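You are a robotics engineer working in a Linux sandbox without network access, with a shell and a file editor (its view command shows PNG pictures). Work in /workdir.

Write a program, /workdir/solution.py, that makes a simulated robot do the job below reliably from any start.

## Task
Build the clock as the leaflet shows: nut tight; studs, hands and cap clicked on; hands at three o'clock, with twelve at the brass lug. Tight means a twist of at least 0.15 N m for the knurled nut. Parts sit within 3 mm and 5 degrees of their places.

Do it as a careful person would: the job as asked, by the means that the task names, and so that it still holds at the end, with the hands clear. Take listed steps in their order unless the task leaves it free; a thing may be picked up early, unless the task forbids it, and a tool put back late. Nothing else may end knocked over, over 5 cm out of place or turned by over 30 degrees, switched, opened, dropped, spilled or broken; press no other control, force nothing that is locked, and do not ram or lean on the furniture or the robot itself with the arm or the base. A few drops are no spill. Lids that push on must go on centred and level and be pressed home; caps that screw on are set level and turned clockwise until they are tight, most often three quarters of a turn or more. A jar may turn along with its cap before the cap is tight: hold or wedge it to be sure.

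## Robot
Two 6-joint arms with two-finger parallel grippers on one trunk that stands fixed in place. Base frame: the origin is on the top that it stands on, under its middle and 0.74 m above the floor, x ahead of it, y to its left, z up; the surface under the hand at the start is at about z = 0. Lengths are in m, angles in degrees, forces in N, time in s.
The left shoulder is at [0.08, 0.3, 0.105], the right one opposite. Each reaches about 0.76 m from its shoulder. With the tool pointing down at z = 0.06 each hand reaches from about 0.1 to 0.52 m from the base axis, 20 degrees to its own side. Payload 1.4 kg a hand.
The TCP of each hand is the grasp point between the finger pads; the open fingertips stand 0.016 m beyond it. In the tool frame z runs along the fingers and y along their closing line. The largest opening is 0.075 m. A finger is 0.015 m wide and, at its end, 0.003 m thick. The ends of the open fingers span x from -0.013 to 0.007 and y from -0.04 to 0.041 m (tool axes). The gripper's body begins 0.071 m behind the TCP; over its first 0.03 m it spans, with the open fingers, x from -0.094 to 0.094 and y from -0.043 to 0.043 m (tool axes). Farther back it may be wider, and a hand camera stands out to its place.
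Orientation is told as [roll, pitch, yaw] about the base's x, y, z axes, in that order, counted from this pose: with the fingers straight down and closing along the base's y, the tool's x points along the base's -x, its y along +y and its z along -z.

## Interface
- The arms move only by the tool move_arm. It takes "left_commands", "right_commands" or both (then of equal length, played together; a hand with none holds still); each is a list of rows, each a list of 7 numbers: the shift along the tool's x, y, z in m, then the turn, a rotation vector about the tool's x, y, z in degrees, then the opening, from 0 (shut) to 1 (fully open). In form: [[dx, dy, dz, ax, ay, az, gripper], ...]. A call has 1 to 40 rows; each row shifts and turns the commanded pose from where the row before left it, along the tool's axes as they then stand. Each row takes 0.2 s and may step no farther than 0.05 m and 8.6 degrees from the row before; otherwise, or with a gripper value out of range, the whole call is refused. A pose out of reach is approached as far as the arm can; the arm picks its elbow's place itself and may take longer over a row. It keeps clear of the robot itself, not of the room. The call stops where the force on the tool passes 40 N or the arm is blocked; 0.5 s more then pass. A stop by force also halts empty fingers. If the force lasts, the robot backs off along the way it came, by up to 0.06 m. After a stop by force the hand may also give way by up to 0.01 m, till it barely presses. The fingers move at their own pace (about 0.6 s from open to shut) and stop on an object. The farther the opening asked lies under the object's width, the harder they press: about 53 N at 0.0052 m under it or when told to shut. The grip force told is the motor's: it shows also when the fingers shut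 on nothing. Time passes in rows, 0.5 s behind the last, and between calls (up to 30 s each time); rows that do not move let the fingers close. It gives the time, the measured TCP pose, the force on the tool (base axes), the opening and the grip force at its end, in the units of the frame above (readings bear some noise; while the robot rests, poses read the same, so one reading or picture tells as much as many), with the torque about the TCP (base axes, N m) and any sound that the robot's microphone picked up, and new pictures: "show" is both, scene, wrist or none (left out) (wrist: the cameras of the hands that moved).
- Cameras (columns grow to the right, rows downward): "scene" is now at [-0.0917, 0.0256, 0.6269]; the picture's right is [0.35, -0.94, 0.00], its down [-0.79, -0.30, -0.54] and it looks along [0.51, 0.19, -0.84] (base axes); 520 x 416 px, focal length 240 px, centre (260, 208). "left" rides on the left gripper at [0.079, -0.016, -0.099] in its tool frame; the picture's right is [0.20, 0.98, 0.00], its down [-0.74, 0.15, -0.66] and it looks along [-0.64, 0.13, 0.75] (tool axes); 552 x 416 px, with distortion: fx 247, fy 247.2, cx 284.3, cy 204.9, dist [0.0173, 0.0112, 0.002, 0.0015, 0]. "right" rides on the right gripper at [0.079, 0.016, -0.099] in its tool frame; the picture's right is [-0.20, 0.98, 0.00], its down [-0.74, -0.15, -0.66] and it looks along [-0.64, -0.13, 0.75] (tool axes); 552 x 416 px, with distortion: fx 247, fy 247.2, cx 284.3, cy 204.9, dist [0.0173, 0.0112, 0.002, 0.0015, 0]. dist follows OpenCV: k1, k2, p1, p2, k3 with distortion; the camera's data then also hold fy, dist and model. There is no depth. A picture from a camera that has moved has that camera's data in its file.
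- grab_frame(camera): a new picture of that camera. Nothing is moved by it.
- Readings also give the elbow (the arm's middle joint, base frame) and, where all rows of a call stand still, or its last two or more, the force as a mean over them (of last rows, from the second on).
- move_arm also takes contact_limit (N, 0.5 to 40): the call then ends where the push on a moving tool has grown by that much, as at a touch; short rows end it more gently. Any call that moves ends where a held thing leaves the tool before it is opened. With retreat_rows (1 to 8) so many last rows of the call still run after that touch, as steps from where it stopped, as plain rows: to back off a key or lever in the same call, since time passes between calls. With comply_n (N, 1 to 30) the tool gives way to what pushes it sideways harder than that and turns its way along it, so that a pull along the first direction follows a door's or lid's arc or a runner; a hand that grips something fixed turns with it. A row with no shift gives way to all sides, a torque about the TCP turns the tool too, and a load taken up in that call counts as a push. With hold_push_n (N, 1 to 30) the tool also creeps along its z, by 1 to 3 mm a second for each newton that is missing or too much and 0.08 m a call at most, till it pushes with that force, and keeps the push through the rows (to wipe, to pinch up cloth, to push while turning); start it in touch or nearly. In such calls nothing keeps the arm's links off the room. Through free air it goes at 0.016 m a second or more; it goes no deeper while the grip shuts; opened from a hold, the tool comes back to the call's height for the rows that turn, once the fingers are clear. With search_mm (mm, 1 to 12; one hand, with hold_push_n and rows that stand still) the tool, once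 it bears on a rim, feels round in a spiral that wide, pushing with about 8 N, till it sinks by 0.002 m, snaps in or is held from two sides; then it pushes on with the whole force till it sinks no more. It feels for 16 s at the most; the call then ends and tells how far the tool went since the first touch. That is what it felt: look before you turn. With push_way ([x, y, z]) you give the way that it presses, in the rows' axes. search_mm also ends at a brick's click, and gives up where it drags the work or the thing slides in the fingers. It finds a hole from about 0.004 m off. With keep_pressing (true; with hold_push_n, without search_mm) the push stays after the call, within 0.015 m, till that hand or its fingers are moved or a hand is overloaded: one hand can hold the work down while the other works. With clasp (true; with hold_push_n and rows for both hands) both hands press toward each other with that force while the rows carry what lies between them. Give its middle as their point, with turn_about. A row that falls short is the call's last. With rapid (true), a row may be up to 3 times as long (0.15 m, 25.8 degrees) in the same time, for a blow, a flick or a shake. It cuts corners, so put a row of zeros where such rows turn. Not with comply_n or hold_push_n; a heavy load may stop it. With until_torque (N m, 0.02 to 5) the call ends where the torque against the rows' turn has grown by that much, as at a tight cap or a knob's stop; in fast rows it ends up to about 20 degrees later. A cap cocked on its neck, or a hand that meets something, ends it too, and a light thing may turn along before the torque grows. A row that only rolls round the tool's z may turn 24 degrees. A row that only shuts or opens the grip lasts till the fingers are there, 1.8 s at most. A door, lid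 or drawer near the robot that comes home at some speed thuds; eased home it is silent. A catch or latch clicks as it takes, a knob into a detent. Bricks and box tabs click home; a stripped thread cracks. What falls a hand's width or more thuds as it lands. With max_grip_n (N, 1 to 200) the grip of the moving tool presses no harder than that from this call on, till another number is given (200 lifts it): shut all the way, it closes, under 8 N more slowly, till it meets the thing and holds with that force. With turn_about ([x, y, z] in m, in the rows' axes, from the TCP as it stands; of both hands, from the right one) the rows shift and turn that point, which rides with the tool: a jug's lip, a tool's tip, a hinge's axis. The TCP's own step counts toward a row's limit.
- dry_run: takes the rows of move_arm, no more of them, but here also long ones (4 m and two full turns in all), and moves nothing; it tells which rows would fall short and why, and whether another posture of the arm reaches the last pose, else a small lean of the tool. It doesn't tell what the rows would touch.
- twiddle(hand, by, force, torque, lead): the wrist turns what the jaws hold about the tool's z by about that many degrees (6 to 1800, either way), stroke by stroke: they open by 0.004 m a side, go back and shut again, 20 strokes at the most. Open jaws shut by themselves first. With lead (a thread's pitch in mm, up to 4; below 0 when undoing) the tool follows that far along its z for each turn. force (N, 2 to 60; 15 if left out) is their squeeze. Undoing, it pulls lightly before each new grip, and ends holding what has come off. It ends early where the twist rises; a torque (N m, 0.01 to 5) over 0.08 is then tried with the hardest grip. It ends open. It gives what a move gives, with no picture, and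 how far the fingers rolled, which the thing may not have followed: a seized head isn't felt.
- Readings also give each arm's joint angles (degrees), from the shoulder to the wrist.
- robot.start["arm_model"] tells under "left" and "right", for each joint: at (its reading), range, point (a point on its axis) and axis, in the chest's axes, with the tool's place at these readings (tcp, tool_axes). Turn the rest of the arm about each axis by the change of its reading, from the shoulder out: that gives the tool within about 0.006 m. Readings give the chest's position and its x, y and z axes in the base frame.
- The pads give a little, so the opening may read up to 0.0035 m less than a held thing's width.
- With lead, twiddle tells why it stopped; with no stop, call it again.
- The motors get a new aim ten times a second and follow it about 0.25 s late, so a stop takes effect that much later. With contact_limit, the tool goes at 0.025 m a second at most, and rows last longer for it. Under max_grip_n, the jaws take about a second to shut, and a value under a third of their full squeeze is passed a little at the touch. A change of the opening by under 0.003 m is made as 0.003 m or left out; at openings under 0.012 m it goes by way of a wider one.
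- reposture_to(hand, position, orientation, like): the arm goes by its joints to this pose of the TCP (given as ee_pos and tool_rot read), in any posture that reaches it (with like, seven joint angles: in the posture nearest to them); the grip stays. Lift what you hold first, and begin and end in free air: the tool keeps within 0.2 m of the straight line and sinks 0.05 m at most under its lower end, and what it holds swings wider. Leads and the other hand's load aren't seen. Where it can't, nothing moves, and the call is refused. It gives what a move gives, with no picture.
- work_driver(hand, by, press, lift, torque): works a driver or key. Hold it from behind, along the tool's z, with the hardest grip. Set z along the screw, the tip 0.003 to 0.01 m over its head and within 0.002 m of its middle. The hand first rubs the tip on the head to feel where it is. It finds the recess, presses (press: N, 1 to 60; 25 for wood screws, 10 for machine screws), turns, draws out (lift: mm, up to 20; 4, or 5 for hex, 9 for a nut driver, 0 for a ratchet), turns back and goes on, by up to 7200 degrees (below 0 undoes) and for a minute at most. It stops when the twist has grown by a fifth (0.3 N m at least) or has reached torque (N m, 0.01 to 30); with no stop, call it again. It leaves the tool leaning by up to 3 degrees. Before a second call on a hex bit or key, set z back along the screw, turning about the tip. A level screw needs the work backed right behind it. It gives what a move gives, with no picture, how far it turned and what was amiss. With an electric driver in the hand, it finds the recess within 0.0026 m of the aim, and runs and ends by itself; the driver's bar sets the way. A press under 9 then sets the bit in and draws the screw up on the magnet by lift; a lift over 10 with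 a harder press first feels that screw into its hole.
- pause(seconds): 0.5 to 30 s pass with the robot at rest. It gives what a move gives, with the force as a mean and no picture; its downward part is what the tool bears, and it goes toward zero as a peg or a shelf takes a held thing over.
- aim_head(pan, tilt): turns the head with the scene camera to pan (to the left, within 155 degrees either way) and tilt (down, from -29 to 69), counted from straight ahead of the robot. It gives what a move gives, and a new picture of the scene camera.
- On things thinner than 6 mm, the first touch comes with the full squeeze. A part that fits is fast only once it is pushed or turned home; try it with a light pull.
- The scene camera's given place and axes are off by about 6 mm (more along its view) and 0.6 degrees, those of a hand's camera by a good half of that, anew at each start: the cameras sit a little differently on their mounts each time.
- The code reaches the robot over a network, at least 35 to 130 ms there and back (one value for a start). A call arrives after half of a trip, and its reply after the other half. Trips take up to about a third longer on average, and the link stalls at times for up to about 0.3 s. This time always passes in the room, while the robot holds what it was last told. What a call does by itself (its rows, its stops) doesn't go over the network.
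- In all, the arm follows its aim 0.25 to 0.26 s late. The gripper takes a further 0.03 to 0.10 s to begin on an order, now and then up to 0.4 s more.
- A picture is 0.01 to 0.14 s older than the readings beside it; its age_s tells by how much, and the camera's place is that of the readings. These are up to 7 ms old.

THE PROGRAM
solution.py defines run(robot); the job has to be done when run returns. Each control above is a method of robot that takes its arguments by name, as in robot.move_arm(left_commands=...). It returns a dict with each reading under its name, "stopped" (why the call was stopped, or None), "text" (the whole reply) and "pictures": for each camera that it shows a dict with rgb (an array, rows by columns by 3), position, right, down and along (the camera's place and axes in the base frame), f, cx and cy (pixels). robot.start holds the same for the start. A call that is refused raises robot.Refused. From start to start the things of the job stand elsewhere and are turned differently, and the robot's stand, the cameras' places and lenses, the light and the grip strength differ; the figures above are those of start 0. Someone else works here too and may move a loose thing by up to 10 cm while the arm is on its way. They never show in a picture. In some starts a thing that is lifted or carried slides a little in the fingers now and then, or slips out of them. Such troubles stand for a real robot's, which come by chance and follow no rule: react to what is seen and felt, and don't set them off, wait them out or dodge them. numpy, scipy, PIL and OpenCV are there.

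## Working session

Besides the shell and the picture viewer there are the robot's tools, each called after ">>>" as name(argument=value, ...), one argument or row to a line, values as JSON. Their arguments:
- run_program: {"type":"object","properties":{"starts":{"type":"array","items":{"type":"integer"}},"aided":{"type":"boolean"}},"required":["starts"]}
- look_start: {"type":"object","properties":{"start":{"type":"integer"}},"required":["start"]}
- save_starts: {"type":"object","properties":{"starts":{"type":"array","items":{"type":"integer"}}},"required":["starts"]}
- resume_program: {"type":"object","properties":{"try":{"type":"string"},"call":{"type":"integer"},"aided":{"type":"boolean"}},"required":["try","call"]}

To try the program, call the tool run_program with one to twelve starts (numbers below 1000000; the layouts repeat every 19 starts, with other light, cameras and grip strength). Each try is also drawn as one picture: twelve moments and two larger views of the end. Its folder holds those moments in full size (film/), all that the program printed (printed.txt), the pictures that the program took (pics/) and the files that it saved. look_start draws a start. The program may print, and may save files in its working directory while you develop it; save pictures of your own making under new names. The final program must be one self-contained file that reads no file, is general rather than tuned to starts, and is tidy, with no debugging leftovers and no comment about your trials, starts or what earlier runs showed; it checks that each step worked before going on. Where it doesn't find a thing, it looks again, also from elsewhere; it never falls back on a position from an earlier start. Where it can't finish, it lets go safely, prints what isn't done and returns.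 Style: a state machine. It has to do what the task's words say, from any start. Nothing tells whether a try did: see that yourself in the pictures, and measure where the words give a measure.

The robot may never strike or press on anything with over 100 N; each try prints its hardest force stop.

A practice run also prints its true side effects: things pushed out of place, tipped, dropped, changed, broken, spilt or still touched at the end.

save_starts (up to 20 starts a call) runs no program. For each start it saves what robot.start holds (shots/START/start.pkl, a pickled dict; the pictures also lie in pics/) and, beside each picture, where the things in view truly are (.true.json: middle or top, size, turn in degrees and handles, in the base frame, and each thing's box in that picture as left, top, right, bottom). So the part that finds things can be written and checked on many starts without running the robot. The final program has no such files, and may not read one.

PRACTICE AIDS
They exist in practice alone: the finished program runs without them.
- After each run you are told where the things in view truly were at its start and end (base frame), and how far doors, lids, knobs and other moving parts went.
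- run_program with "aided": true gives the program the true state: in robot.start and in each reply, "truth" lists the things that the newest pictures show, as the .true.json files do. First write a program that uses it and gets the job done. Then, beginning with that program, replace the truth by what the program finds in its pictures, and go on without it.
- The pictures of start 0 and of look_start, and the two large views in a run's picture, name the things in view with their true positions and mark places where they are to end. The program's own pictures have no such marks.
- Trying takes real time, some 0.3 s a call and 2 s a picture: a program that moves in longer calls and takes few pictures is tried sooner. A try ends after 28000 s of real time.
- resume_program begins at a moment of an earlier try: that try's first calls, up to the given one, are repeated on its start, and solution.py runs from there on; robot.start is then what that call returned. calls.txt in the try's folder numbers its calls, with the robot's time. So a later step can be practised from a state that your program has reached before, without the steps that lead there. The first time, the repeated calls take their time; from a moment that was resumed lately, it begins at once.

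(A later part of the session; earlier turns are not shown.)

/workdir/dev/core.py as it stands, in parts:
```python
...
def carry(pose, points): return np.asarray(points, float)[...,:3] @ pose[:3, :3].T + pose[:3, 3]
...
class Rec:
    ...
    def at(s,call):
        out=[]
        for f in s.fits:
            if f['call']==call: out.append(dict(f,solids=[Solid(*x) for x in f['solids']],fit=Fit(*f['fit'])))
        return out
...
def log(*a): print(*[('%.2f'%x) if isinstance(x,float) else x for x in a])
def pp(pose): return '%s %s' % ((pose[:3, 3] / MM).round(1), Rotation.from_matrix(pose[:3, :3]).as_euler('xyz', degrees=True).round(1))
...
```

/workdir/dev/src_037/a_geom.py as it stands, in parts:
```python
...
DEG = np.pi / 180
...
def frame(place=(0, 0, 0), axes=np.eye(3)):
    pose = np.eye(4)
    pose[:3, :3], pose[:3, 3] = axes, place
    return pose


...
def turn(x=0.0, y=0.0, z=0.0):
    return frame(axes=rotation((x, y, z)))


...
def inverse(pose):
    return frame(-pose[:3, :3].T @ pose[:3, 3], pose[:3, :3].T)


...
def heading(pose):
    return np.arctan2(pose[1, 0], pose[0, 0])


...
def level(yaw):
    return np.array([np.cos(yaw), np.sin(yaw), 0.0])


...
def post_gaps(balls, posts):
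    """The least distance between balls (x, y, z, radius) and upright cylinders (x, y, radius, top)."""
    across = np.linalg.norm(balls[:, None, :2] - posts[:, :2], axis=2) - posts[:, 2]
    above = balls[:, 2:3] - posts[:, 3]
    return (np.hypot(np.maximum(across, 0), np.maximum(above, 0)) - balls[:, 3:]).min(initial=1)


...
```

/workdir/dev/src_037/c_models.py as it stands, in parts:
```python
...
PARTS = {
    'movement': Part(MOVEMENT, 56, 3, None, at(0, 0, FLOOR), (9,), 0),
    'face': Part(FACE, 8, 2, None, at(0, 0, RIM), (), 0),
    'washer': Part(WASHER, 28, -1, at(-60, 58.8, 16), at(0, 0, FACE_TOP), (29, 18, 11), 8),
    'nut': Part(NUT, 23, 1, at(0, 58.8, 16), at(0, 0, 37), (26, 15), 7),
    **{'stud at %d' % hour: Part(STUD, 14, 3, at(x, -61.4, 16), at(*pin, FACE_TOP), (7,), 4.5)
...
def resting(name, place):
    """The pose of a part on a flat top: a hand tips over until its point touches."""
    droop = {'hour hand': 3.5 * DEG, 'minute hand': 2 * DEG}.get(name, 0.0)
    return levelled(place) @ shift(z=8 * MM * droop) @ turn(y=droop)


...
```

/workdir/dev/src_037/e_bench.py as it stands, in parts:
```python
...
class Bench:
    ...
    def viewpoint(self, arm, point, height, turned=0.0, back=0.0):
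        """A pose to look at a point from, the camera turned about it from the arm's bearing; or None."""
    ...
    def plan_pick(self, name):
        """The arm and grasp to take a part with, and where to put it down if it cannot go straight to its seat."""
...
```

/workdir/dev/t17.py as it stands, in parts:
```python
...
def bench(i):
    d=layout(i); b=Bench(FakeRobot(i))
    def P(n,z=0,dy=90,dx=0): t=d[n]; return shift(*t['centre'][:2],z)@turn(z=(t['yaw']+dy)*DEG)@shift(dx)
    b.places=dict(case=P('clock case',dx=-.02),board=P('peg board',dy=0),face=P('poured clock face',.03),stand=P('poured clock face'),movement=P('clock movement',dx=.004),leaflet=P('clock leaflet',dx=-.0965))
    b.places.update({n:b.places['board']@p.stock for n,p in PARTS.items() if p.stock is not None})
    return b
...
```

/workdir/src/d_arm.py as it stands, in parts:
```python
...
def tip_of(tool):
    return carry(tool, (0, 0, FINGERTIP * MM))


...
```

```bash
cd /workdir && cat > dev/t36.py <<'E'
from core import *
r=Rec('037_start46')
for c in list(range(130,148))+list(range(157,174)):
    n,kw,rep=r.calls[c-1]
    if n=='move_arm': print(c,n,rep['left_ee_pos'],rep['left_tool_rot'],rep['left_joint angles'],rep['left_force'],rep['left_opening'])
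    else: print(c,(tip_of(r.looks[c]['tool'])*1000).round(1) if c in r.looks else '')
for c in (131,137,145,158,167,171):
    for f in r.at(c): print(c,pp(f['guess']),pp(f['fit'].pose),round(f['fit'].quality,2))
E
python dev/t36.py
```

```text
130 move_arm [0.3173, -0.0955, 0.0709] [-1.1, -0.7, 32.1] [51.8, 49.2, 0.0, 46.9, 82.8, 90.6, 83.9] [-1.2, 1.7, -0.1] 0.044
131 [318.8 -91.2  50.8]
132 move_arm [0.3152, -0.0941, 0.041] [-0.4, -0.7, 32.5] [52.0, 48.5, 0.0, 54.9, 76.1, 90.7, 84.5] [0.3, -0.6, 0.8] 0.044
133 move_arm [0.3152, -0.0943, 0.0277] [-1.0, -0.9, 32.5] [52.0, 47.8, 0.0, 59.0, 72.1, 90.8, 84.5] [1.3, -1.8, 0.2] 0.044
134 move_arm [0.3161, -0.0945, 0.0273] [-1.1, -0.9, 32.6] [51.9, 47.9, 0.0, 59.0, 71.9, 90.8, 84.5] [1.4, -1.5, 1.5] 0.044
135 move_arm [0.3161, -0.0948, 0.0273] [-1.3, -0.9, 32.6] [52.0, 47.7, 0.0, 59.3, 71.5, 90.8, 84.5] [1.3, -2.0, 1.5] 0.044
136 move_arm [0.316, -0.0948, 0.027] [-1.3, -0.9, 32.6] [52.0, 47.7, 0.0, 59.4, 71.5, 90.8, 84.5] [0.8, -0.3, 2.7] 0.044
137 [317.1 -90.    6.9]
138 move_arm [0.3152, -0.0943, 0.0374] [-1.0, -0.9, 32.5] [52.0, 47.7, 0.0, 57.0, 74.2, 90.8, 84.5] [-1.1, 0.8, -1.0] 0.044
139 move_arm [0.3149, -0.0956, 0.0369] [-1.2, -0.9, 32.5] [52.2, 47.7, 0.0, 57.2, 73.9, 90.8, 84.6] [2.5, -2.4, 1.1] 0.044
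140 move_arm [0.3144, -0.0949, 0.0358] [-1.0, -0.9, 32.5] [52.1, 47.7, 0.0, 57.4, 73.8, 90.8, 84.6] [1.1, -0.3, -0.7] 0.044
141 move_arm [0.3144, -0.0949, 0.0358] [-1.0, -0.9, 32.5] [52.1, 47.7, 0.0, 57.4, 73.8, 90.8, 84.6] [0.5, -0.9, 0.4] 0.044
142 move_arm [0.3134, -0.094, 0.0336] [-0.8, -0.8, 32.5] [52.2, 47.7, 0.0, 58.0, 73.5, 90.8, 84.7] [-0.8, 2.1, 0.1] 0.044
143 move_arm [0.3136, -0.0936, 0.0336] [-0.7, -0.8, 32.6] [52.1, 47.7, 0.0, 57.9, 73.6, 90.8, 84.7] [-2.8, 3.6, -0.9] 0.044
144 move_arm [0.3136, -0.0951, 0.0359] [-0.9, -0.9, 32.6] [52.2, 47.7, 0.0, 57.4, 73.9, 90.8, 84.8] [-2.9, 3.5, -1.3] 0.044
145 [314.7 -90.4  15.9]
146 move_arm [0.3135, -0.0958, 0.0383] [-1.0, -0.9, 32.5] [52.3, 47.7, 0.0, 56.8, 74.3, 90.8, 84.8] [-0.9, 1.0, 0.0] 0.0079
147 [314.7 -91.1  18.3]
157 move_arm [0.3154, -0.094, 0.0716] [-1.2, -0.8, 32.0] [51.9, 48.3, 0.0, 48.3, 82.2, 90.7, 83.9] [0.6, -0.4, 0.5] 0.044
158 [316.9 -89.8  51.6]
159 move_arm [0.3156, -0.0944, 0.0446] [-0.7, -0.8, 32.0] [52.0, 48.3, 0.0, 54.3, 76.5, 90.7, 84.0] [3.1, -4.4, 0.5] 0.044
160 move_arm [0.3166, -0.0964, 0.0329] [-1.1, -0.8, 32.0] [52.0, 48.6, 0.0, 56.4, 73.8, 90.7, 84.0] [0.3, -1.6, -0.2] 0.044
161 move_arm [0.3168, -0.0961, 0.0304] [-1.0, -0.8, 32.0] [52.0, 48.7, 0.0, 56.9, 73.3, 90.7, 84.0] [-0.1, 0.8, 0.8] 0.044
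162 move_arm [0.3163, -0.096, 0.0282] [-0.9, -0.8, 32.0] [52.0, 48.7, 0.0, 57.4, 72.9, 90.7, 84.0] [-0.3, 1.5, 0.3] 0.044
163 move_arm [0.3161, -0.0965, 0.0274] [-1.1, -0.8, 32.0] [52.1, 48.6, 0.0, 57.7, 72.5, 90.7, 84.0] [3.1, -2.6, 3.3] 0.044
164 move_arm [0.3165, -0.0962, 0.0271] [-1.2, -0.8, 32.0] [52.0, 48.5, 0.0, 58.0, 72.3, 90.7, 84.0] [0.4, 0.3, 1.6] 0.044
165 move_arm [0.317, -0.0961, 0.0267] [-1.1, -0.8, 32.0] [52.0, 48.5, 0.0, 58.0, 72.3, 90.7, 84.0] [0.1, -0.6, 2.4] 0.044
166 move_arm [0.3172, -0.096, 0.0266] [-1.1, -0.8, 32.1] [52.0, 48.5, 0.0, 58.0, 72.2, 90.7, 84.0] [0.8, -1.7, 3.7] 0.044
167 [318.2 -91.1   6.5]
168 move_arm [0.3161, -0.0941, 0.0364] [-0.6, -0.7, 32.1] [51.9, 48.5, 0.0, 55.8, 75.0, 90.7, 84.0] [-1.4, 1.5, -0.6] 0.044
169 move_arm [0.3162, -0.0953, 0.0345] [-1.0, -0.9, 32.0] [52.0, 48.3, 0.0, 56.6, 73.9, 90.8, 84.0] [0.9, -1.1, 0.1] 0.044
170 move_arm [0.3154, -0.0954, 0.0348] [-0.9, -0.9, 32.0] [52.1, 48.4, 0.0, 56.5, 74.2, 90.8, 84.1] [-1.9, 2.6, -1.0] 0.044
171 [316.5 -90.6  14.7]
172 move_arm [0.3148, -0.0955, 0.0401] [-0.8, -0.7, 31.9] [52.1, 48.4, 0.0, 55.3, 75.5, 90.6, 84.0] [-0.5, 0.6, -0.4] 0.0
173 [315.9 -90.8  20. ]
131 [ 251.8 -143.8    0. ] [  0.    0.  -96.4] [ 252.6 -142.3   -0.3] [ -0.9  -0.9 -96. ] 0.79
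131 [317.7 -88.3  13.7] [  0.   0. -96.] [316.1 -89.2  13.8] [  0.    0.  -96.1] 1.0
137 [316.1 -89.2  16.3] [  0.   0. -96.] [314.9 -90.3  16.3] [ -0.   -0.  -94.7] 1.0
145 [314.9 -90.3  16.3] [  0.   0. -96.] [315.2 -90.   16.2] [ -0.   -0.  -95.8] 1.0
158 [ 251.8 -143.8    0. ] [  0.    0.  -96.4] [ 252.  -143.6    0. ] [  0.   -0.1 -95.9] 0.67
158 [317.  -90.8  16. ] [  0.    0.  -96.4] [316.9 -91.2  16.1] [  0.    0.  -96.4] 1.0
167 [316.9 -91.2  15.9] [  0.    0.  -96.4] [316.8 -91.   15.9] [ -0.   -0.  -96.8] 0.98
171 [316.8 -91.   15.9] [  0.    0.  -96.4] [316.1 -90.8  15.9] [  0.   -0.  -97.6] 0.99
```

```bash
cd /workdir && cat > dev/t36.py <<'E'
from core import *
import re
rows={}
for d in sorted(glob.glob('/workdir/runs/03[247]_*')):
    try: r=Rec(os.path.basename(d))
    except Exception as e: continue
    name=None
    for line in open(d+'/log.txt'):
        m=re.match(r'\[(\d+)\] ===== PICK (.*) t=',line)
        if m: name=m.group(2)
        m=re.match(r'\[(\d+)\] grip (\w+) tip \[(.*?)\].*open ([\d.]+)',line)
        if m:
            c=int(m.group(1)); tip=np.array(m.group(3).split(),float)
            if c-1 not in r.looks: continue
            before=tip_of(r.looks[c-1]['tool'])*1000; f=r.at(c-1)[-1]
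            rel=inverse(r.looks[c-1]['tool'])@f['fit'].pose
            rows.setdefault(name,[]).append((os.path.basename(d),m.group(2),round(before[2]-f['guess'][2,3]*1000,1),round(tip[2]-before[2],1),float(m.group(4)),(rel[:2,3]*1000).round(1).tolist(), round(f['guess'][2,3]*1000)))
for x in rows['washer']: print(x)
for k,v in rows.items(): print(k,len(v),'height',np.percentile([x[2] for x in v],[0,50,100]),'rise',np.percentile([x[3] for x in v],[0,10,50,90,100]),'open',np.percentile([x[4] for x in v],[0,10,50,100]))
E
python dev/t36.py
```

```text
('032_start19', 'left', np.float64(-1.4), np.float64(-0.0), 26.6, [-0.4, -0.3], 17)
('032_start20', 'left', np.float64(-0.7), np.float64(0.0), 26.4, [-0.4, -1.2], 17)
('032_start21', 'left', np.float64(-1.5), np.float64(0.5), 26.5, [0.4, 0.4], 18)
('032_start22', 'right', np.float64(-1.6), np.float64(-0.2), 24.9, [0.6, -0.0], 16)
('032_start22', 'left', np.float64(-0.3), np.float64(-0.0), 26.6, [1.1, 0.7], 1)
('032_start23', 'left', np.float64(-1.3), np.float64(0.5), 24.9, [0.4, 0.3], 21)
('032_start24', 'left', np.float64(-1.9), np.float64(1.1), 26.6, [-0.5, -0.2], 17)
('032_start25', 'left', np.float64(-1.6), np.float64(2.3), 24.8, [-0.2, -0.1], 18)
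('032_start26', 'right', np.float64(-1.1), np.float64(0.1), 26.5, [-0.2, -0.5], 16)
('032_start26', 'left', np.float64(0.0), np.float64(0.0), 26.6, [1.6, 0.0], 5)
('032_start30', 'left', np.float64(-0.6), np.float64(0.3), 25.0, [0.2, -0.5], 17)
('032_start36', 'left', np.float64(-1.2), np.float64(0.4), 26.6, [-0.2, 0.2], 16)
('032_start37', 'left', np.float64(-1.3), np.float64(0.1), 26.7, [0.6, -0.5], 17)
('034_start20', 'left', np.float64(-1.7), np.float64(-0.4), 26.6, [-2.7, -0.2], 17)
('034_start20', 'left', np.float64(-0.3), np.float64(0.8), 24.5, [-0.7, 0.5], 17)
('034_start27', 'left', np.float64(-3.6), np.float64(0.6), 26.6, [-1.1, -0.3], 15)
('034_start28', 'left', np.float64(0.2), np.float64(-2.8), 25.0, [-0.1, 1.0], 16)
('034_start29', 'right', np.float64(-0.8), np.float64(-1.0), 25.0, [-0.3, 0.2], 16)
('034_start29', 'left', np.float64(-0.4), np.float64(-0.2), 26.5, [0.9, 0.3], 2)
('034_start32', 'left', np.float64(-1.6), np.float64(2.0), 24.7, [-0.4, 0.3], 17)
('034_start33', 'left', np.float64(-0.6), np.float64(0.7), 25.0, [-0.4, -1.2], 16)
('034_start34', 'left', np.float64(-0.8), np.float64(-0.1), 26.2, [0.1, 0.8], 16)
('034_start35', 'left', np.float64(-0.7), np.float64(-0.1), 26.9, [-0.5, 0.0], 17)
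('034_start38', 'left', np.float64(-1.1), np.float64(0.2), 26.6, [-0.6, 0.0], 16)
('037_start39', 'left', np.float64(-1.2), np.float64(0.6), 26.6, [-0.6, 0.6], 16)
('037_start40', 'left', np.float64(-0.7), np.float64(0.1), 26.8, [-0.3, 0.2], 18)
('037_start41', 'right', np.float64(-0.8), np.float64(-0.0), 24.8, [-0.2, 0.1], 17)
('037_start41', 'left', np.float64(-0.3), np.float64(0.0), 26.6, [0.7, 0.8], 1)
('037_start42', 'left', np.float64(-1.1), np.float64(1.5), 25.0, [-0.7, 0.6], 21)
('037_start43', 'left', np.float64(-0.6), np.float64(5.5), 0.0, [-0.0, -0.8], 17)
('037_start43', 'left', np.float64(-1.8), np.float64(1.3), 25.3, [-0.6, -1.8], 17)
('037_start46', 'left', np.float64(-0.4), np.float64(2.4), 7.9, [-0.6, 0.0], 16)
('037_start46', 'left', np.float64(-1.2), np.float64(5.3), 0.0, [0.4, 0.1], 16)
('037_start47', 'left', np.float64(-1.6), np.float64(0.2), 24.9, [-0.5, 0.5], 15)
('037_start48', 'right', np.float64(-0.4), np.float64(-1.0), 24.9, [0.0, 0.1], 16)
('037_start48', 'left', np.float64(-0.2), np.float64(0.2), 26.7, [0.9, 1.2], 1)
('037_start49', 'left', np.float64(-1.4), np.float64(1.6), 24.8, [-0.4, 0.9], 17)
('037_start50', 'left', np.float64(-0.2), np.float64(0.1), 26.5, [-0.6, -0.3], 18)
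movement 78 height [ 2.   3.7 21.9] rise [-1.6  -0.53  0.    0.53  2.6 ] open [ 8.   8.1 55.  55.3]
washer 38 height [-3.6  -0.95  0.2 ] rise [-2.8  -0.26  0.2   2.09  5.5 ] open [ 0.   24.64 26.3  26.9 ]
nut 40 height [-1.6  0.9  4. ] rise [-2.9  -0.42  0.15  1.11  3.9 ] open [ 0.  21.1 22.2 22.8]
stud at 12 30 height [2.2 3.1 4.7] rise [-1.8  -0.51  0.    0.52  1.4 ] open [12.3 12.5 12.6 12.9]
stud at 3 41 height [1.8 2.9 4.2] rise [-1.5 -0.3  0.   1.2  3.1] open [12.4 12.5 12.6 12.9]
stud at 6 35 height [1.7 2.9 3.9] rise [-1.8  -0.56 -0.1   0.88  2.3 ] open [12.4  12.44 12.6  13.  ]
stud at 9 43 height [0.6 2.9 4.7] rise [-2.4  -0.58  0.    0.8   1.6 ] open [12.2 12.4 12.6 13. ]
hour hand 33 height [0.7 1.6 2.3] rise [-2.2  -0.76  0.1   0.56  2.6 ] open [14.4 14.6 14.7 15. ]
minute hand 57 height [0.3 1.5 2.4] rise [-1.1  -0.48  0.    0.24  1.2 ] open [14.4  14.56 14.8  15.  ]
cap 49 height [0.  2.5 4.1] rise [-1.4  -0.36  0.    0.94  4.2 ] open [10.3  10.48 10.7  11.  ]
```

```bash
cd /workdir && grep -v -e settle -e travel -e taken -e "\] mark" -e "\] clock" -e " touch " -e fingers runs/037_start45/log.txt | cut -c1-330 | sed -n 2,45p; grep -A3 -h -e "slipped" -e "left the tool" -e "has been moved" -e "not where it" runs/0{2[6-9],3}*/log.txt | grep -e SETBACK -e TRUTH | cut -c1-200
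```

```text
[3] scan {'case': [(0.82, 292.0, 51.0), (0.43, 229.0, -165.0)], 'board': [(0.91, 238.0, -204.0), (0.66, 295.0, 45.0)], 'face': [(0.52, 229.0, 246.0), (0.2, 166.0, 282.0)], 'movement': [(0.63, 412.0, -192.0), (0.33, 379.0, -195.0)], 'leaflet': [(0.56, 442.0, 123.0), (0.32, 445.0, 285.0)]}
[3] ===== CALIBRATE None t=6
[11] identify case [(0.83, -5), (0.82, -5), (0.76, -5), (0.82, -5)] T<[307.  50.  21.] -90.0 0 [ 0. 41.]>
[20] identify board [(0.99, -117), (0.88, -117), (0.93, -117), (0.97, -117)] T<[ 235. -205.   10.] -117.0 0 [ 0. 20.]>
[25] ===== CHOOSE None t=72
[25] ===== FIND movement t=72
[28] find movement 0.98 [ 407.4 -194.1   -0.8] [ 0.   0.  84.1] T<[ 408. -195.   27.] -5.0 0 [ 0. 53.]>
[28] ===== PICK movement t=83
[30] see movement 0.97 327 [ 0.02 -0.1  -0.29  0.    0.02  0.02] T<[ 408. -195.   27.] -5.0 0 [ 0. 53.]>
[39] see movement 0.95 323 [ 0.83  0.44 -0.39 -0.01  0.02  0.14] T<[ 408. -195.   27.] -5.0 0 [ 0. 53.]>
[40] grip right tip [ 407.  -194.8   18.3] F [-1.1, 1.0, 0.7] T [0.05, 0.02, -0.03] open 8.1 53.10
[41] see movement 0.97 297 [ 0.02 -0.57 -0.77  0.01 -0.   -0.09] T<[ 408. -196.   27.] -5.0 0 [ 0. 53.]>
[41] held [-0.8 -0.2 34. ] [180.   0. 113.]
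[42] ===== HAND_OVER movement t=95
[47] put right tip [150.  104.9  22.2] F [1.6, 3.2, 2.4] T [0.05, 0.13, -0.01] open 8.1 52.80
[50] ===== PICK movement t=110
[54] see movement 0.08 283 [ 31.55 -18.18   0.04   0.     0.    -2.54] T<[ 55. 110.  27.] 102.0 0 [ 0. 53.]>
[54] SETBACK movement the movement is not where it lay
[54] ===== RECOVER movement t=126
[54] recover left tip [154.2 104.6  55.3] F [-1.0, -0.6, 0.6] T [0.01, 0.0, 0.02] open 75.1 0.00
[55] TRUTH movement [([0.055, 0.11, 0.027], 102.0, 0, [0.0, 0.053])]
[61] scan {'case': [(0.81, 292.0, 51.0), (0.43, 229.0, -165.0)], 'board': [(0.91, 238.0, -204.0), (0.66, 295.0, 45.0)], 'face': [(0.52, 229.0, 246.0), (0.2, 166.0, 282.0)], 'movement': [(0.28, 346.0, 456.0), (0.19, 280.0, 321.0)], 'leaflet': [(0.56, 442.0, 123.0), (0.32, 442.0, -42.0)]}
[61] ===== FIND movement t=140
[63] find movement 0.29 [358.3 487.4   0. ] [ 0.  -0.  89.1] T<[ 55. 110.  27.] 102.0 0 [ 0. 53.]>
[63] SETBACK movement the movement is not to be found
[63] ===== RECOVER movement t=144
[63] recover left tip [334.9 450.2  91.2] F [-1.0, -0.2, -1.0] T [0.01, 0.01, -0.03] open 75.1 0.10
[64] TRUTH movement [([0.055, 0.11, 0.027], 102.0, 0, [0.0, 0.053])]
[69] scan {'case': [(0.82, 292.0, 51.0), (0.42, 229.0, -165.0)], 'board': [(0.91, 238.0, -204.0), (0.66, 295.0, 45.0)], 'face': [(0.51, 229.0, 246.0), (0.2, 166.0, 282.0)], 'movement': [(0.26, 343.0, 456.0), (0.2, 292.0, 321.0)], 'leaflet': [(0.56, 445.0, 123.0), (0.32, 442.0, -39.0)]}
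[69] ===== FIND movement t=151
[71] find movement 0.21 [361.2 489.    0. ] [ 0.   0.  83.9] T<[ 55. 110.  27.] 102.0 0 [ 0. 53.]>
[73] find movement 0.25 [274.5 287.3  -0. ] [ -0.    0.  122.4] T<[ 55. 110.  27.] 102.0 0 [ 0. 53.]>
[73] SETBACK movement the movement is not to be found
[73] ===== RECOVER movement t=158
[73] recover left tip [281.6 321.3  90.1] F [-0.3, 0.2, 0.7] T [-0.01, -0.04, 0.02] open 75.1 0.10
[74] TRUTH movement [([0.055, 0.11, 0.027], 102.0, 0, [0.0, 0.053])]
[79] scan {'case': [(0.81, 292.0, 51.0), (0.43, 229.0, -165.0)], 'board': [(0.91, 238.0, -204.0), (0.66, 295.0, 45.0)], 'face': [(0.52, 229.0, 246.0), (0.19, 166.0, 282.0)], 'movement': [(0.26, 343.0, 456.0), (0.21, 286.0, 321.0)], 'leaflet': [(0.55, 442.0, 123.0), (0.32, 442.0, -42.0)]}
[79] ===== FIND movement t=165
[81] find movement 0.28 [358.5 487.4   0. ] [-0.  -0.  89.3] T<[ 55. 110.  27.] 102.0 0 [ 0. 53.]>
[83] find movement 0.25 [257.6 293.4  -0. ] [  -0.    0. -128.] T<[ 55. 110.  27.] 102.0 0 [ 0. 53.]>
[83] SETBACK movement the movement is not to be found
[83] ===== RECOVER movement t=172
[83] recover left tip [276.6 320.5  90.6] F [-0.6, 0.8, -1.3] T [-0.01, 0.03, 0.0] open 75.1 0.00
[84] TRUTH movement [([0.055, 0.11, 0.027], 102.0, 0, [0.0, 0.053])]
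[199] SETBACK washer the washer is not where it lay
[212] SETBACK washer the washer is not where it lay
[225] SETBACK washer the washer is not where it lay
[43] SETBACK movement the right hand did not get there (stopped in row 19 (right hand): the held thing left the tool; the commanded pose is now the measured one)
[41] SETBACK movement the right hand did not get there (stopped in row 5 (right hand): the held thing left the tool; the commanded pose is now the measured one)
[148] SETBACK washer the washer is not where it lay
[648] SETBACK cap the cap is not where it lay
[672] SETBACK cap the cap is not where it lay
[699] SETBACK cap the cap is not where it lay
[339] SETBACK stud at 3 the stud at 3 is not where it lay
[562] SETBACK cap the cap is not where it lay
[588] SETBACK cap the cap is not where it lay
[593] SETBACK cap the cap is not where it lay
[594] TRUTH cap [([0.135, 0.191, 0.005], -38.0, 0, [0.0, 0.01])]
[1022] SETBACK cap the left hand did not get there (stopped in row 14 (left hand): the held thing left the tool; the commanded pose is now the measured one)
[1023] TRUTH cap [([0.336, 0.167, 0.111], -6.0, 0, [0.106, 0.117])]
[1046] SETBACK cap the left hand did not get there (stopped in row 3 (left hand): the held thing left the tool; the commanded pose is now the measured one)
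[49] SETBACK movement the movement is not where it lay
[50] TRUTH movement [([0.203, 0.193, 0.027], 174.0, 0, [0.0, 0.053])]
[85] SETBACK face the right hand did not get there (stopped in row 5 (right hand): the held thing left the tool; the commanded pose is now the measured one)
[86] TRUTH face [([0.372, 0.406, 0.028], -65.0, 16, [-0.008, 0.063])]
[96] SETBACK face the face is not where it lay
[97] TRUTH face [([0.242, 0.386, 0.034], -89.0, 0, [0.03, 0.038])]
[85] SETBACK face the right hand did not get there (stopped in row 5 (right hand): the held thing left the tool; the commanded pose is now the measured one)
[490] SETBACK movement the left hand was stopped in row 34 (left hand): the held thing left the tool
[491] TRUTH movement [([0.342, 0.153, 0.043], 10.0, 9, [0.013, 0.074])]
[497] SETBACK stud at 9 the stud at 9 is not where it lay
[498] TRUTH stud at 9 [([0.402, 0.1, 0.04], -52.0, 0, [0.034, 0.045]), ([0.337, 0.037, 0.04], -17.0, 0, [0.034, 0.045]), ([0.274, 0.102, 0.04], -44.0, 0, [0.034, 0.045]), ([0.155, 0.183, 0.006], -75.0
[69] SETBACK movement the left hand was stopped in row 9 (left hand): the held thing left the tool
[70] TRUTH movement [([0.207, 0.127, 0.027], -171.0, 0, [0.0, 0.053])]
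[261] SETBACK washer the left hand was stopped in row 1 (left hand): the held thing left the tool
[262] TRUTH washer [([0.349, 0.013, 0.017], -65.0, 34, [0.005, 0.028])]
[731] SETBACK hour hand the hour hand has been moved
[732] TRUTH hour hand [([0.313, -0.006, 0.019], -98.0, 0, [0.016, 0.022])]
[543] SETBACK stud at 9 the stud at 9 is not where it lay
[544] TRUTH stud at 9 [([0.336, 0.037, 0.04], -52.0, 0, [0.034, 0.045]), ([0.237, 0.032, 0.006], -50.0, 0, [0.0, 0.011])]
[101] SETBACK face the face is not where it lay
[102] TRUTH face [([0.256, 0.348, 0.034], -70.0, 0, [0.03, 0.038])]
[112] SETBACK face the face is not where it lay
[113] TRUTH face [([0.256, 0.348, 0.034], -70.0, 0, [0.03, 0.038])]
[123] SETBACK face the face is not where it lay
[124] TRUTH face [([0.256, 0.348, 0.034], -70.0, 0, [0.03, 0.038])]
[134] SETBACK face the face is not where it lay
[135] TRUTH face [([0.256, 0.348, 0.034], -70.0, 0, [0.03, 0.038])]
[145] SETBACK face the face is not where it lay
[146] TRUTH face [([0.256, 0.348, 0.034], -70.0, 0, [0.03, 0.038])]
[156] SETBACK face the face is not where it lay
[157] TRUTH face [([0.256, 0.348, 0.034], -70.0, 0, [0.03, 0.038])]
[167] SETBACK face the face is not where it lay
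[30] SETBACK movement the movement is not where it lay
[31] TRUTH movement [([0.476, 0.007, 0.027], 138.0, 0, [0.0, 0.053])]
[41] SETBACK movement the movement is not where it lay
[42] TRUTH movement [([0.476, 0.007, 0.027], 138.0, 0, [0.0, 0.053])]
[52] SETBACK movement the movement is not where it lay
[53] TRUTH movement [([0.476, 0.007, 0.027], 138.0, 0, [0.0, 0.053])]
[63] SETBACK movement the movement is not where it lay
[64] TRUTH movement [([0.476, 0.007, 0.027], 138.0, 0, [0.0, 0.053])]
[74] SETBACK movement the movement is not where it lay
[75] TRUTH movement [([0.476, 0.007, 0.027], 138.0, 0, [0.0, 0.053])]
[51] SETBACK movement the movement is not where it lay
[52] TRUTH movement [([0.386, -0.071, 0.027], -21.0, 0, [0.0, 0.053])]
[152] SETBACK face the face is not where it lay
[153] TRUTH face [([0.256, 0.348, 0.034], -70.0, 0, [0.03, 0.038])]
[171] SETBACK face the face is not where it lay
[172] TRUTH face [([0.256, 0.348, 0.034], -70.0, 0, [0.03, 0.038])]
[190] SETBACK face the face is not where it lay
[191] TRUTH face [([0.256, 0.348, 0.034], -70.0, 0, [0.03, 0.038])]
[209] SETBACK face the face is not where it lay
[210] TRUTH face [([0.256, 0.348, 0.034], -70.0, 0, [0.03, 0.038])]
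[228] SETBACK face the face is not where it lay
[229] TRUTH face [([0.256, 0.348, 0.034], -70.0, 0, [0.03, 0.038])]
[247] SETBACK face the face is not where it lay
[248] TRUTH face [([0.256, 0.348, 0.034], -70.0, 0, [0.03, 0.038])]
[266] SETBACK face the face is not where it lay
[48] SETBACK movement the movement is not where it lay
[49] TRUTH movement [([0.094, 0.109, 0.027], -122.0, 0, [0.0, 0.053])]
[1053] SETBACK movement the movement has been moved
[54] SETBACK movement the movement is not where it lay
[55] TRUTH movement [([0.055, 0.11, 0.027], 102.0, 0, [0.0, 0.053])]
[148] SETBACK washer the left hand was stopped in row 1 (left hand): the held thing left the tool
[149] TRUTH washer [([0.318, -0.09, 0.018], -78.0, 0, [0.016, 0.019])]
[85] SETBACK movement the left hand was stopped in row 4 (left hand): the held thing left the tool
[86] TRUTH movement [([0.186, 0.117, 0.027], -33.0, 0, [0.0, 0.053])]
[666] SETBACK minute hand the left hand was stopped in row 6 (left hand): the held thing left the tool
[667] TRUTH minute hand [([0.219, -0.041, 0.002], -72.0, 2, [-0.002, 0.007])]
```

```bash
cd /workdir && ls runs/037_start45/pics | grep scene | head; python - <<'E'
import cv2,glob,numpy as np
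f=sorted(glob.glob('/workdir/runs/037_start45/pics/*scene.png'))
ims=[cv2.resize(cv2.imread(x),None,fx=1.8,fy=1.8) for x in (f[1],f[2])]
cv2.imwrite('/workdir/pics/a.png',np.hstack(ims))
E
```

```text
000_scene.json
000_scene.png
004_scene.json
004_scene.png
077_scene.json
077_scene.png
086_scene.json
086_scene.png
097_scene.json
097_scene.png
```

View /workdir/pics/a.png

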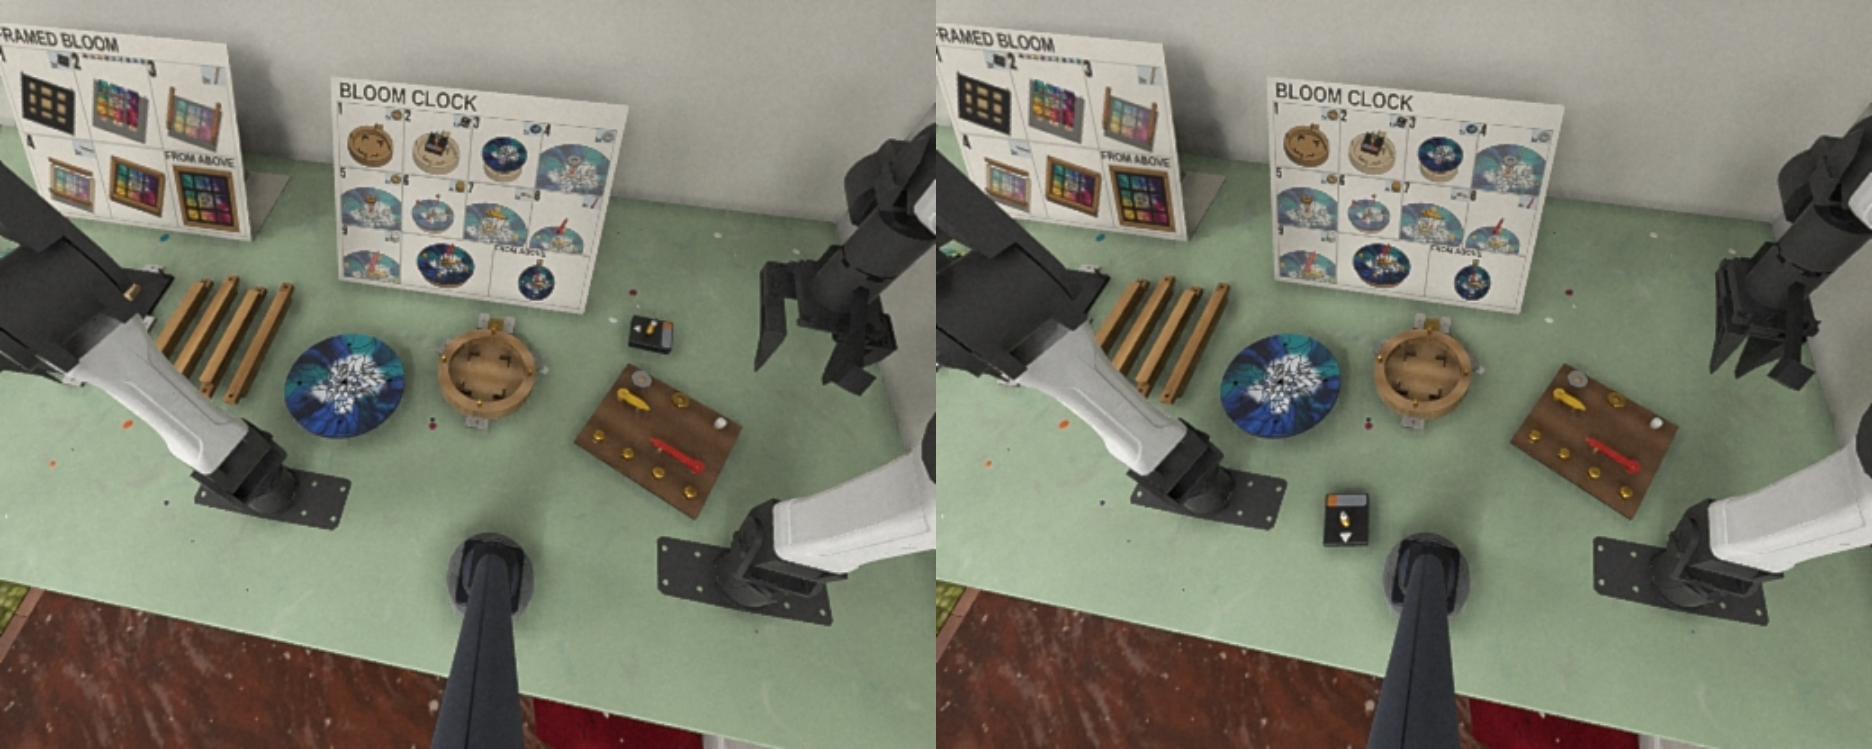

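```bash
cd /workdir && cat dev/t17.py dev/layouts.py dev/sub.py; ls dev/t2*.py dev/t3*.py | xargs grep -l plan_pick
```

```text
import core
from core import *
from layouts import layout
import time
from multiprocessing import Pool
def bench(i):
    d=layout(i); b=Bench(FakeRobot(i))
    def P(n,z=0,dy=90,dx=0): t=d[n]; return shift(*t['centre'][:2],z)@turn(z=(t['yaw']+dy)*DEG)@shift(dx)
    b.places=dict(case=P('clock case',dx=-.02),board=P('peg board',dy=0),face=P('poured clock face',.03),stand=P('poured clock face'),movement=P('clock movement',dx=.004),leaflet=P('clock leaflet',dx=-.0965))
    b.places.update({n:b.places['board']@p.stock for n,p in PARTS.items() if p.stock is not None})
    return b
def one(i):
    out=[]; core.log=lambda *a: out.append(' '.join(map(str,a)))
    b=bench(i); t0=time.time(); s=''
    for n in PARTS:
        try:
            if n=='face': b.plan_face(0)
            else:
                arm,g,h=b.plan_pick(n); s+=' %s:%s%s%s'%(n[:4],arm.side[0],'' if h is None else '>',('%.0f'%(180-tilt(g)/DEG)) if tilt(g)<179*DEG else '')
                if n=='movement' and h is not None: s+=str((h[:2,3]/MM).round())
        except Setback as e: s+=' [%s]'%e
        b.fitted.append(n); b.places.pop(n,None)
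    return '%d %s %.0fs\n     %s'%(i,s,time.time()-t0,out)
if __name__=="__main__":
    for r in Pool(4).imap(one,range(19)): print(r[:260])
import json,numpy as np
def layout(i):
    d={}
    for c in ['scene','left','right']:
        for t in json.load(open(f'/workdir/shots/{i}/pics/000_{c}.true.json'))['things']:
            d.setdefault(t['name'],t)
    return d
def sub(f,*pairs):
    f='/workdir/'+f; s=open(f).read()
    for a,b in zip(pairs[::2],pairs[1::2]):
        assert s.count(a)==1,(f,s.count(a),a); s=s.replace(a,b)
    open(f,'w').write(s)
def between(f,a,b,new):
    f='/workdir/'+f; s=open(f).read(); i=s.index(a); j=s.index(b,i) if b else len(s); open(f,'w').write(s[:i]+new+s[j:])
```

```bash
cd /workdir && cat > dev/t37.py <<'E'
# planner on displaced parts
import core
from core import *
from t17 import bench
from multiprocessing import Pool
import time
def one(i):
    core.log=lambda *a: None
    b=bench(i); rng=np.random.default_rng(i); out=[]
    for n in PARTS:
        if n in sys.argv[1].split(','):
            orig=b.places[n]; arm,g,h=b.plan_pick(n)
            for k in range(int(sys.argv[2])):
                src=h if h is not None and (k%2 or n!='movement') else orig
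                for _ in range(50):
                    p=frame(src[:3,3]*[1,1,0]+rng.uniform(0.05,0.1)*level(rng.uniform(0,7)))@turn(z=rng.uniform(0,7))
                    pts=carry(p,np.vstack([s.corners for s in PARTS[n].model]))*[1,1,0]
                    posts=np.vstack([b.posts([n]),(0,0,0.06,1)])
                    plate=(abs(pts[:,0]-0.08)<0.045)&(abs(abs(pts[:,1])-0.3)<0.11)
                    lf=carry(inverse(b.places['leaflet']),pts)
                    if post_gaps(np.c_[pts,np.zeros(len(pts))],posts)>0.015 and not plate.any() and not ((lf[:,0]>-0.015)&(abs(lf[:,1])<0.22)).any(): break
                else: continue
                b.places[n]=resting(n,p); t0=time.time()
                v=[a.side[0] for a in (b.left,b.right) if b.viewpoint(a,p[:3,3],0.09,0,0.01) is not None]
                try: a,gg,hh=b.plan_pick(n); res='ok'
                except Setback as e: res='FAIL'
                out.append((i,n,(p[:2,3]*1000).round().tolist(),round(heading(p)/DEG),res,v,round(time.time()-t0)))
            b.places[n]=orig
        b.fitted.append(n); b.places.pop(n,None)
    return out
if __name__=="__main__":
    al=[]
    for r in Pool(2).imap(one,range(19)): al+=r
    bad=[x for x in al if x[4]!='ok' or not x[5]]
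    for x in bad: print(x)
    print(len(al),len(bad),'time',np.percentile([x[6] for x in al],[50,90,100]))
E
time OMP_NUM_THREADS=1 python dev/t37.py movement 12
```

```text
223 0 time [0. 0. 2.]
real	0m18.630s
user	0m35.874s
sys	0m0.501s
```

```bash
cd /workdir && time OMP_NUM_THREADS=1 python dev/t37.py "washer,nut,stud at 12,stud at 9,hour hand,minute hand,cap" 4
```

```text
(2, 'minute hand', [151.0, 213.0], -38, 'FAIL', ['l', 'r'], 0)
(4, 'minute hand', [81.0, 129.0], -85, 'FAIL', ['l', 'r'], 0)
(8, 'hour hand', [223.0, 10.0], 133, 'FAIL', ['l', 'r'], 0)
(8, 'minute hand', [39.0, 108.0], 88, 'FAIL', ['l'], 0)
(8, 'minute hand', [54.0, 74.0], -1, 'FAIL', ['l'], 0)
(9, 'washer', [511.0, 34.0], -76, 'FAIL', ['l', 'r'], 1)
(12, 'stud at 12', [84.0, 9.0], 36, 'ok', [], 1)
(15, 'minute hand', [26.0, 150.0], 108, 'FAIL', ['l'], 0)
530 8 time [0. 0. 1.]
real	0m17.099s
user	0m32.522s
sys	0m0.381s
```

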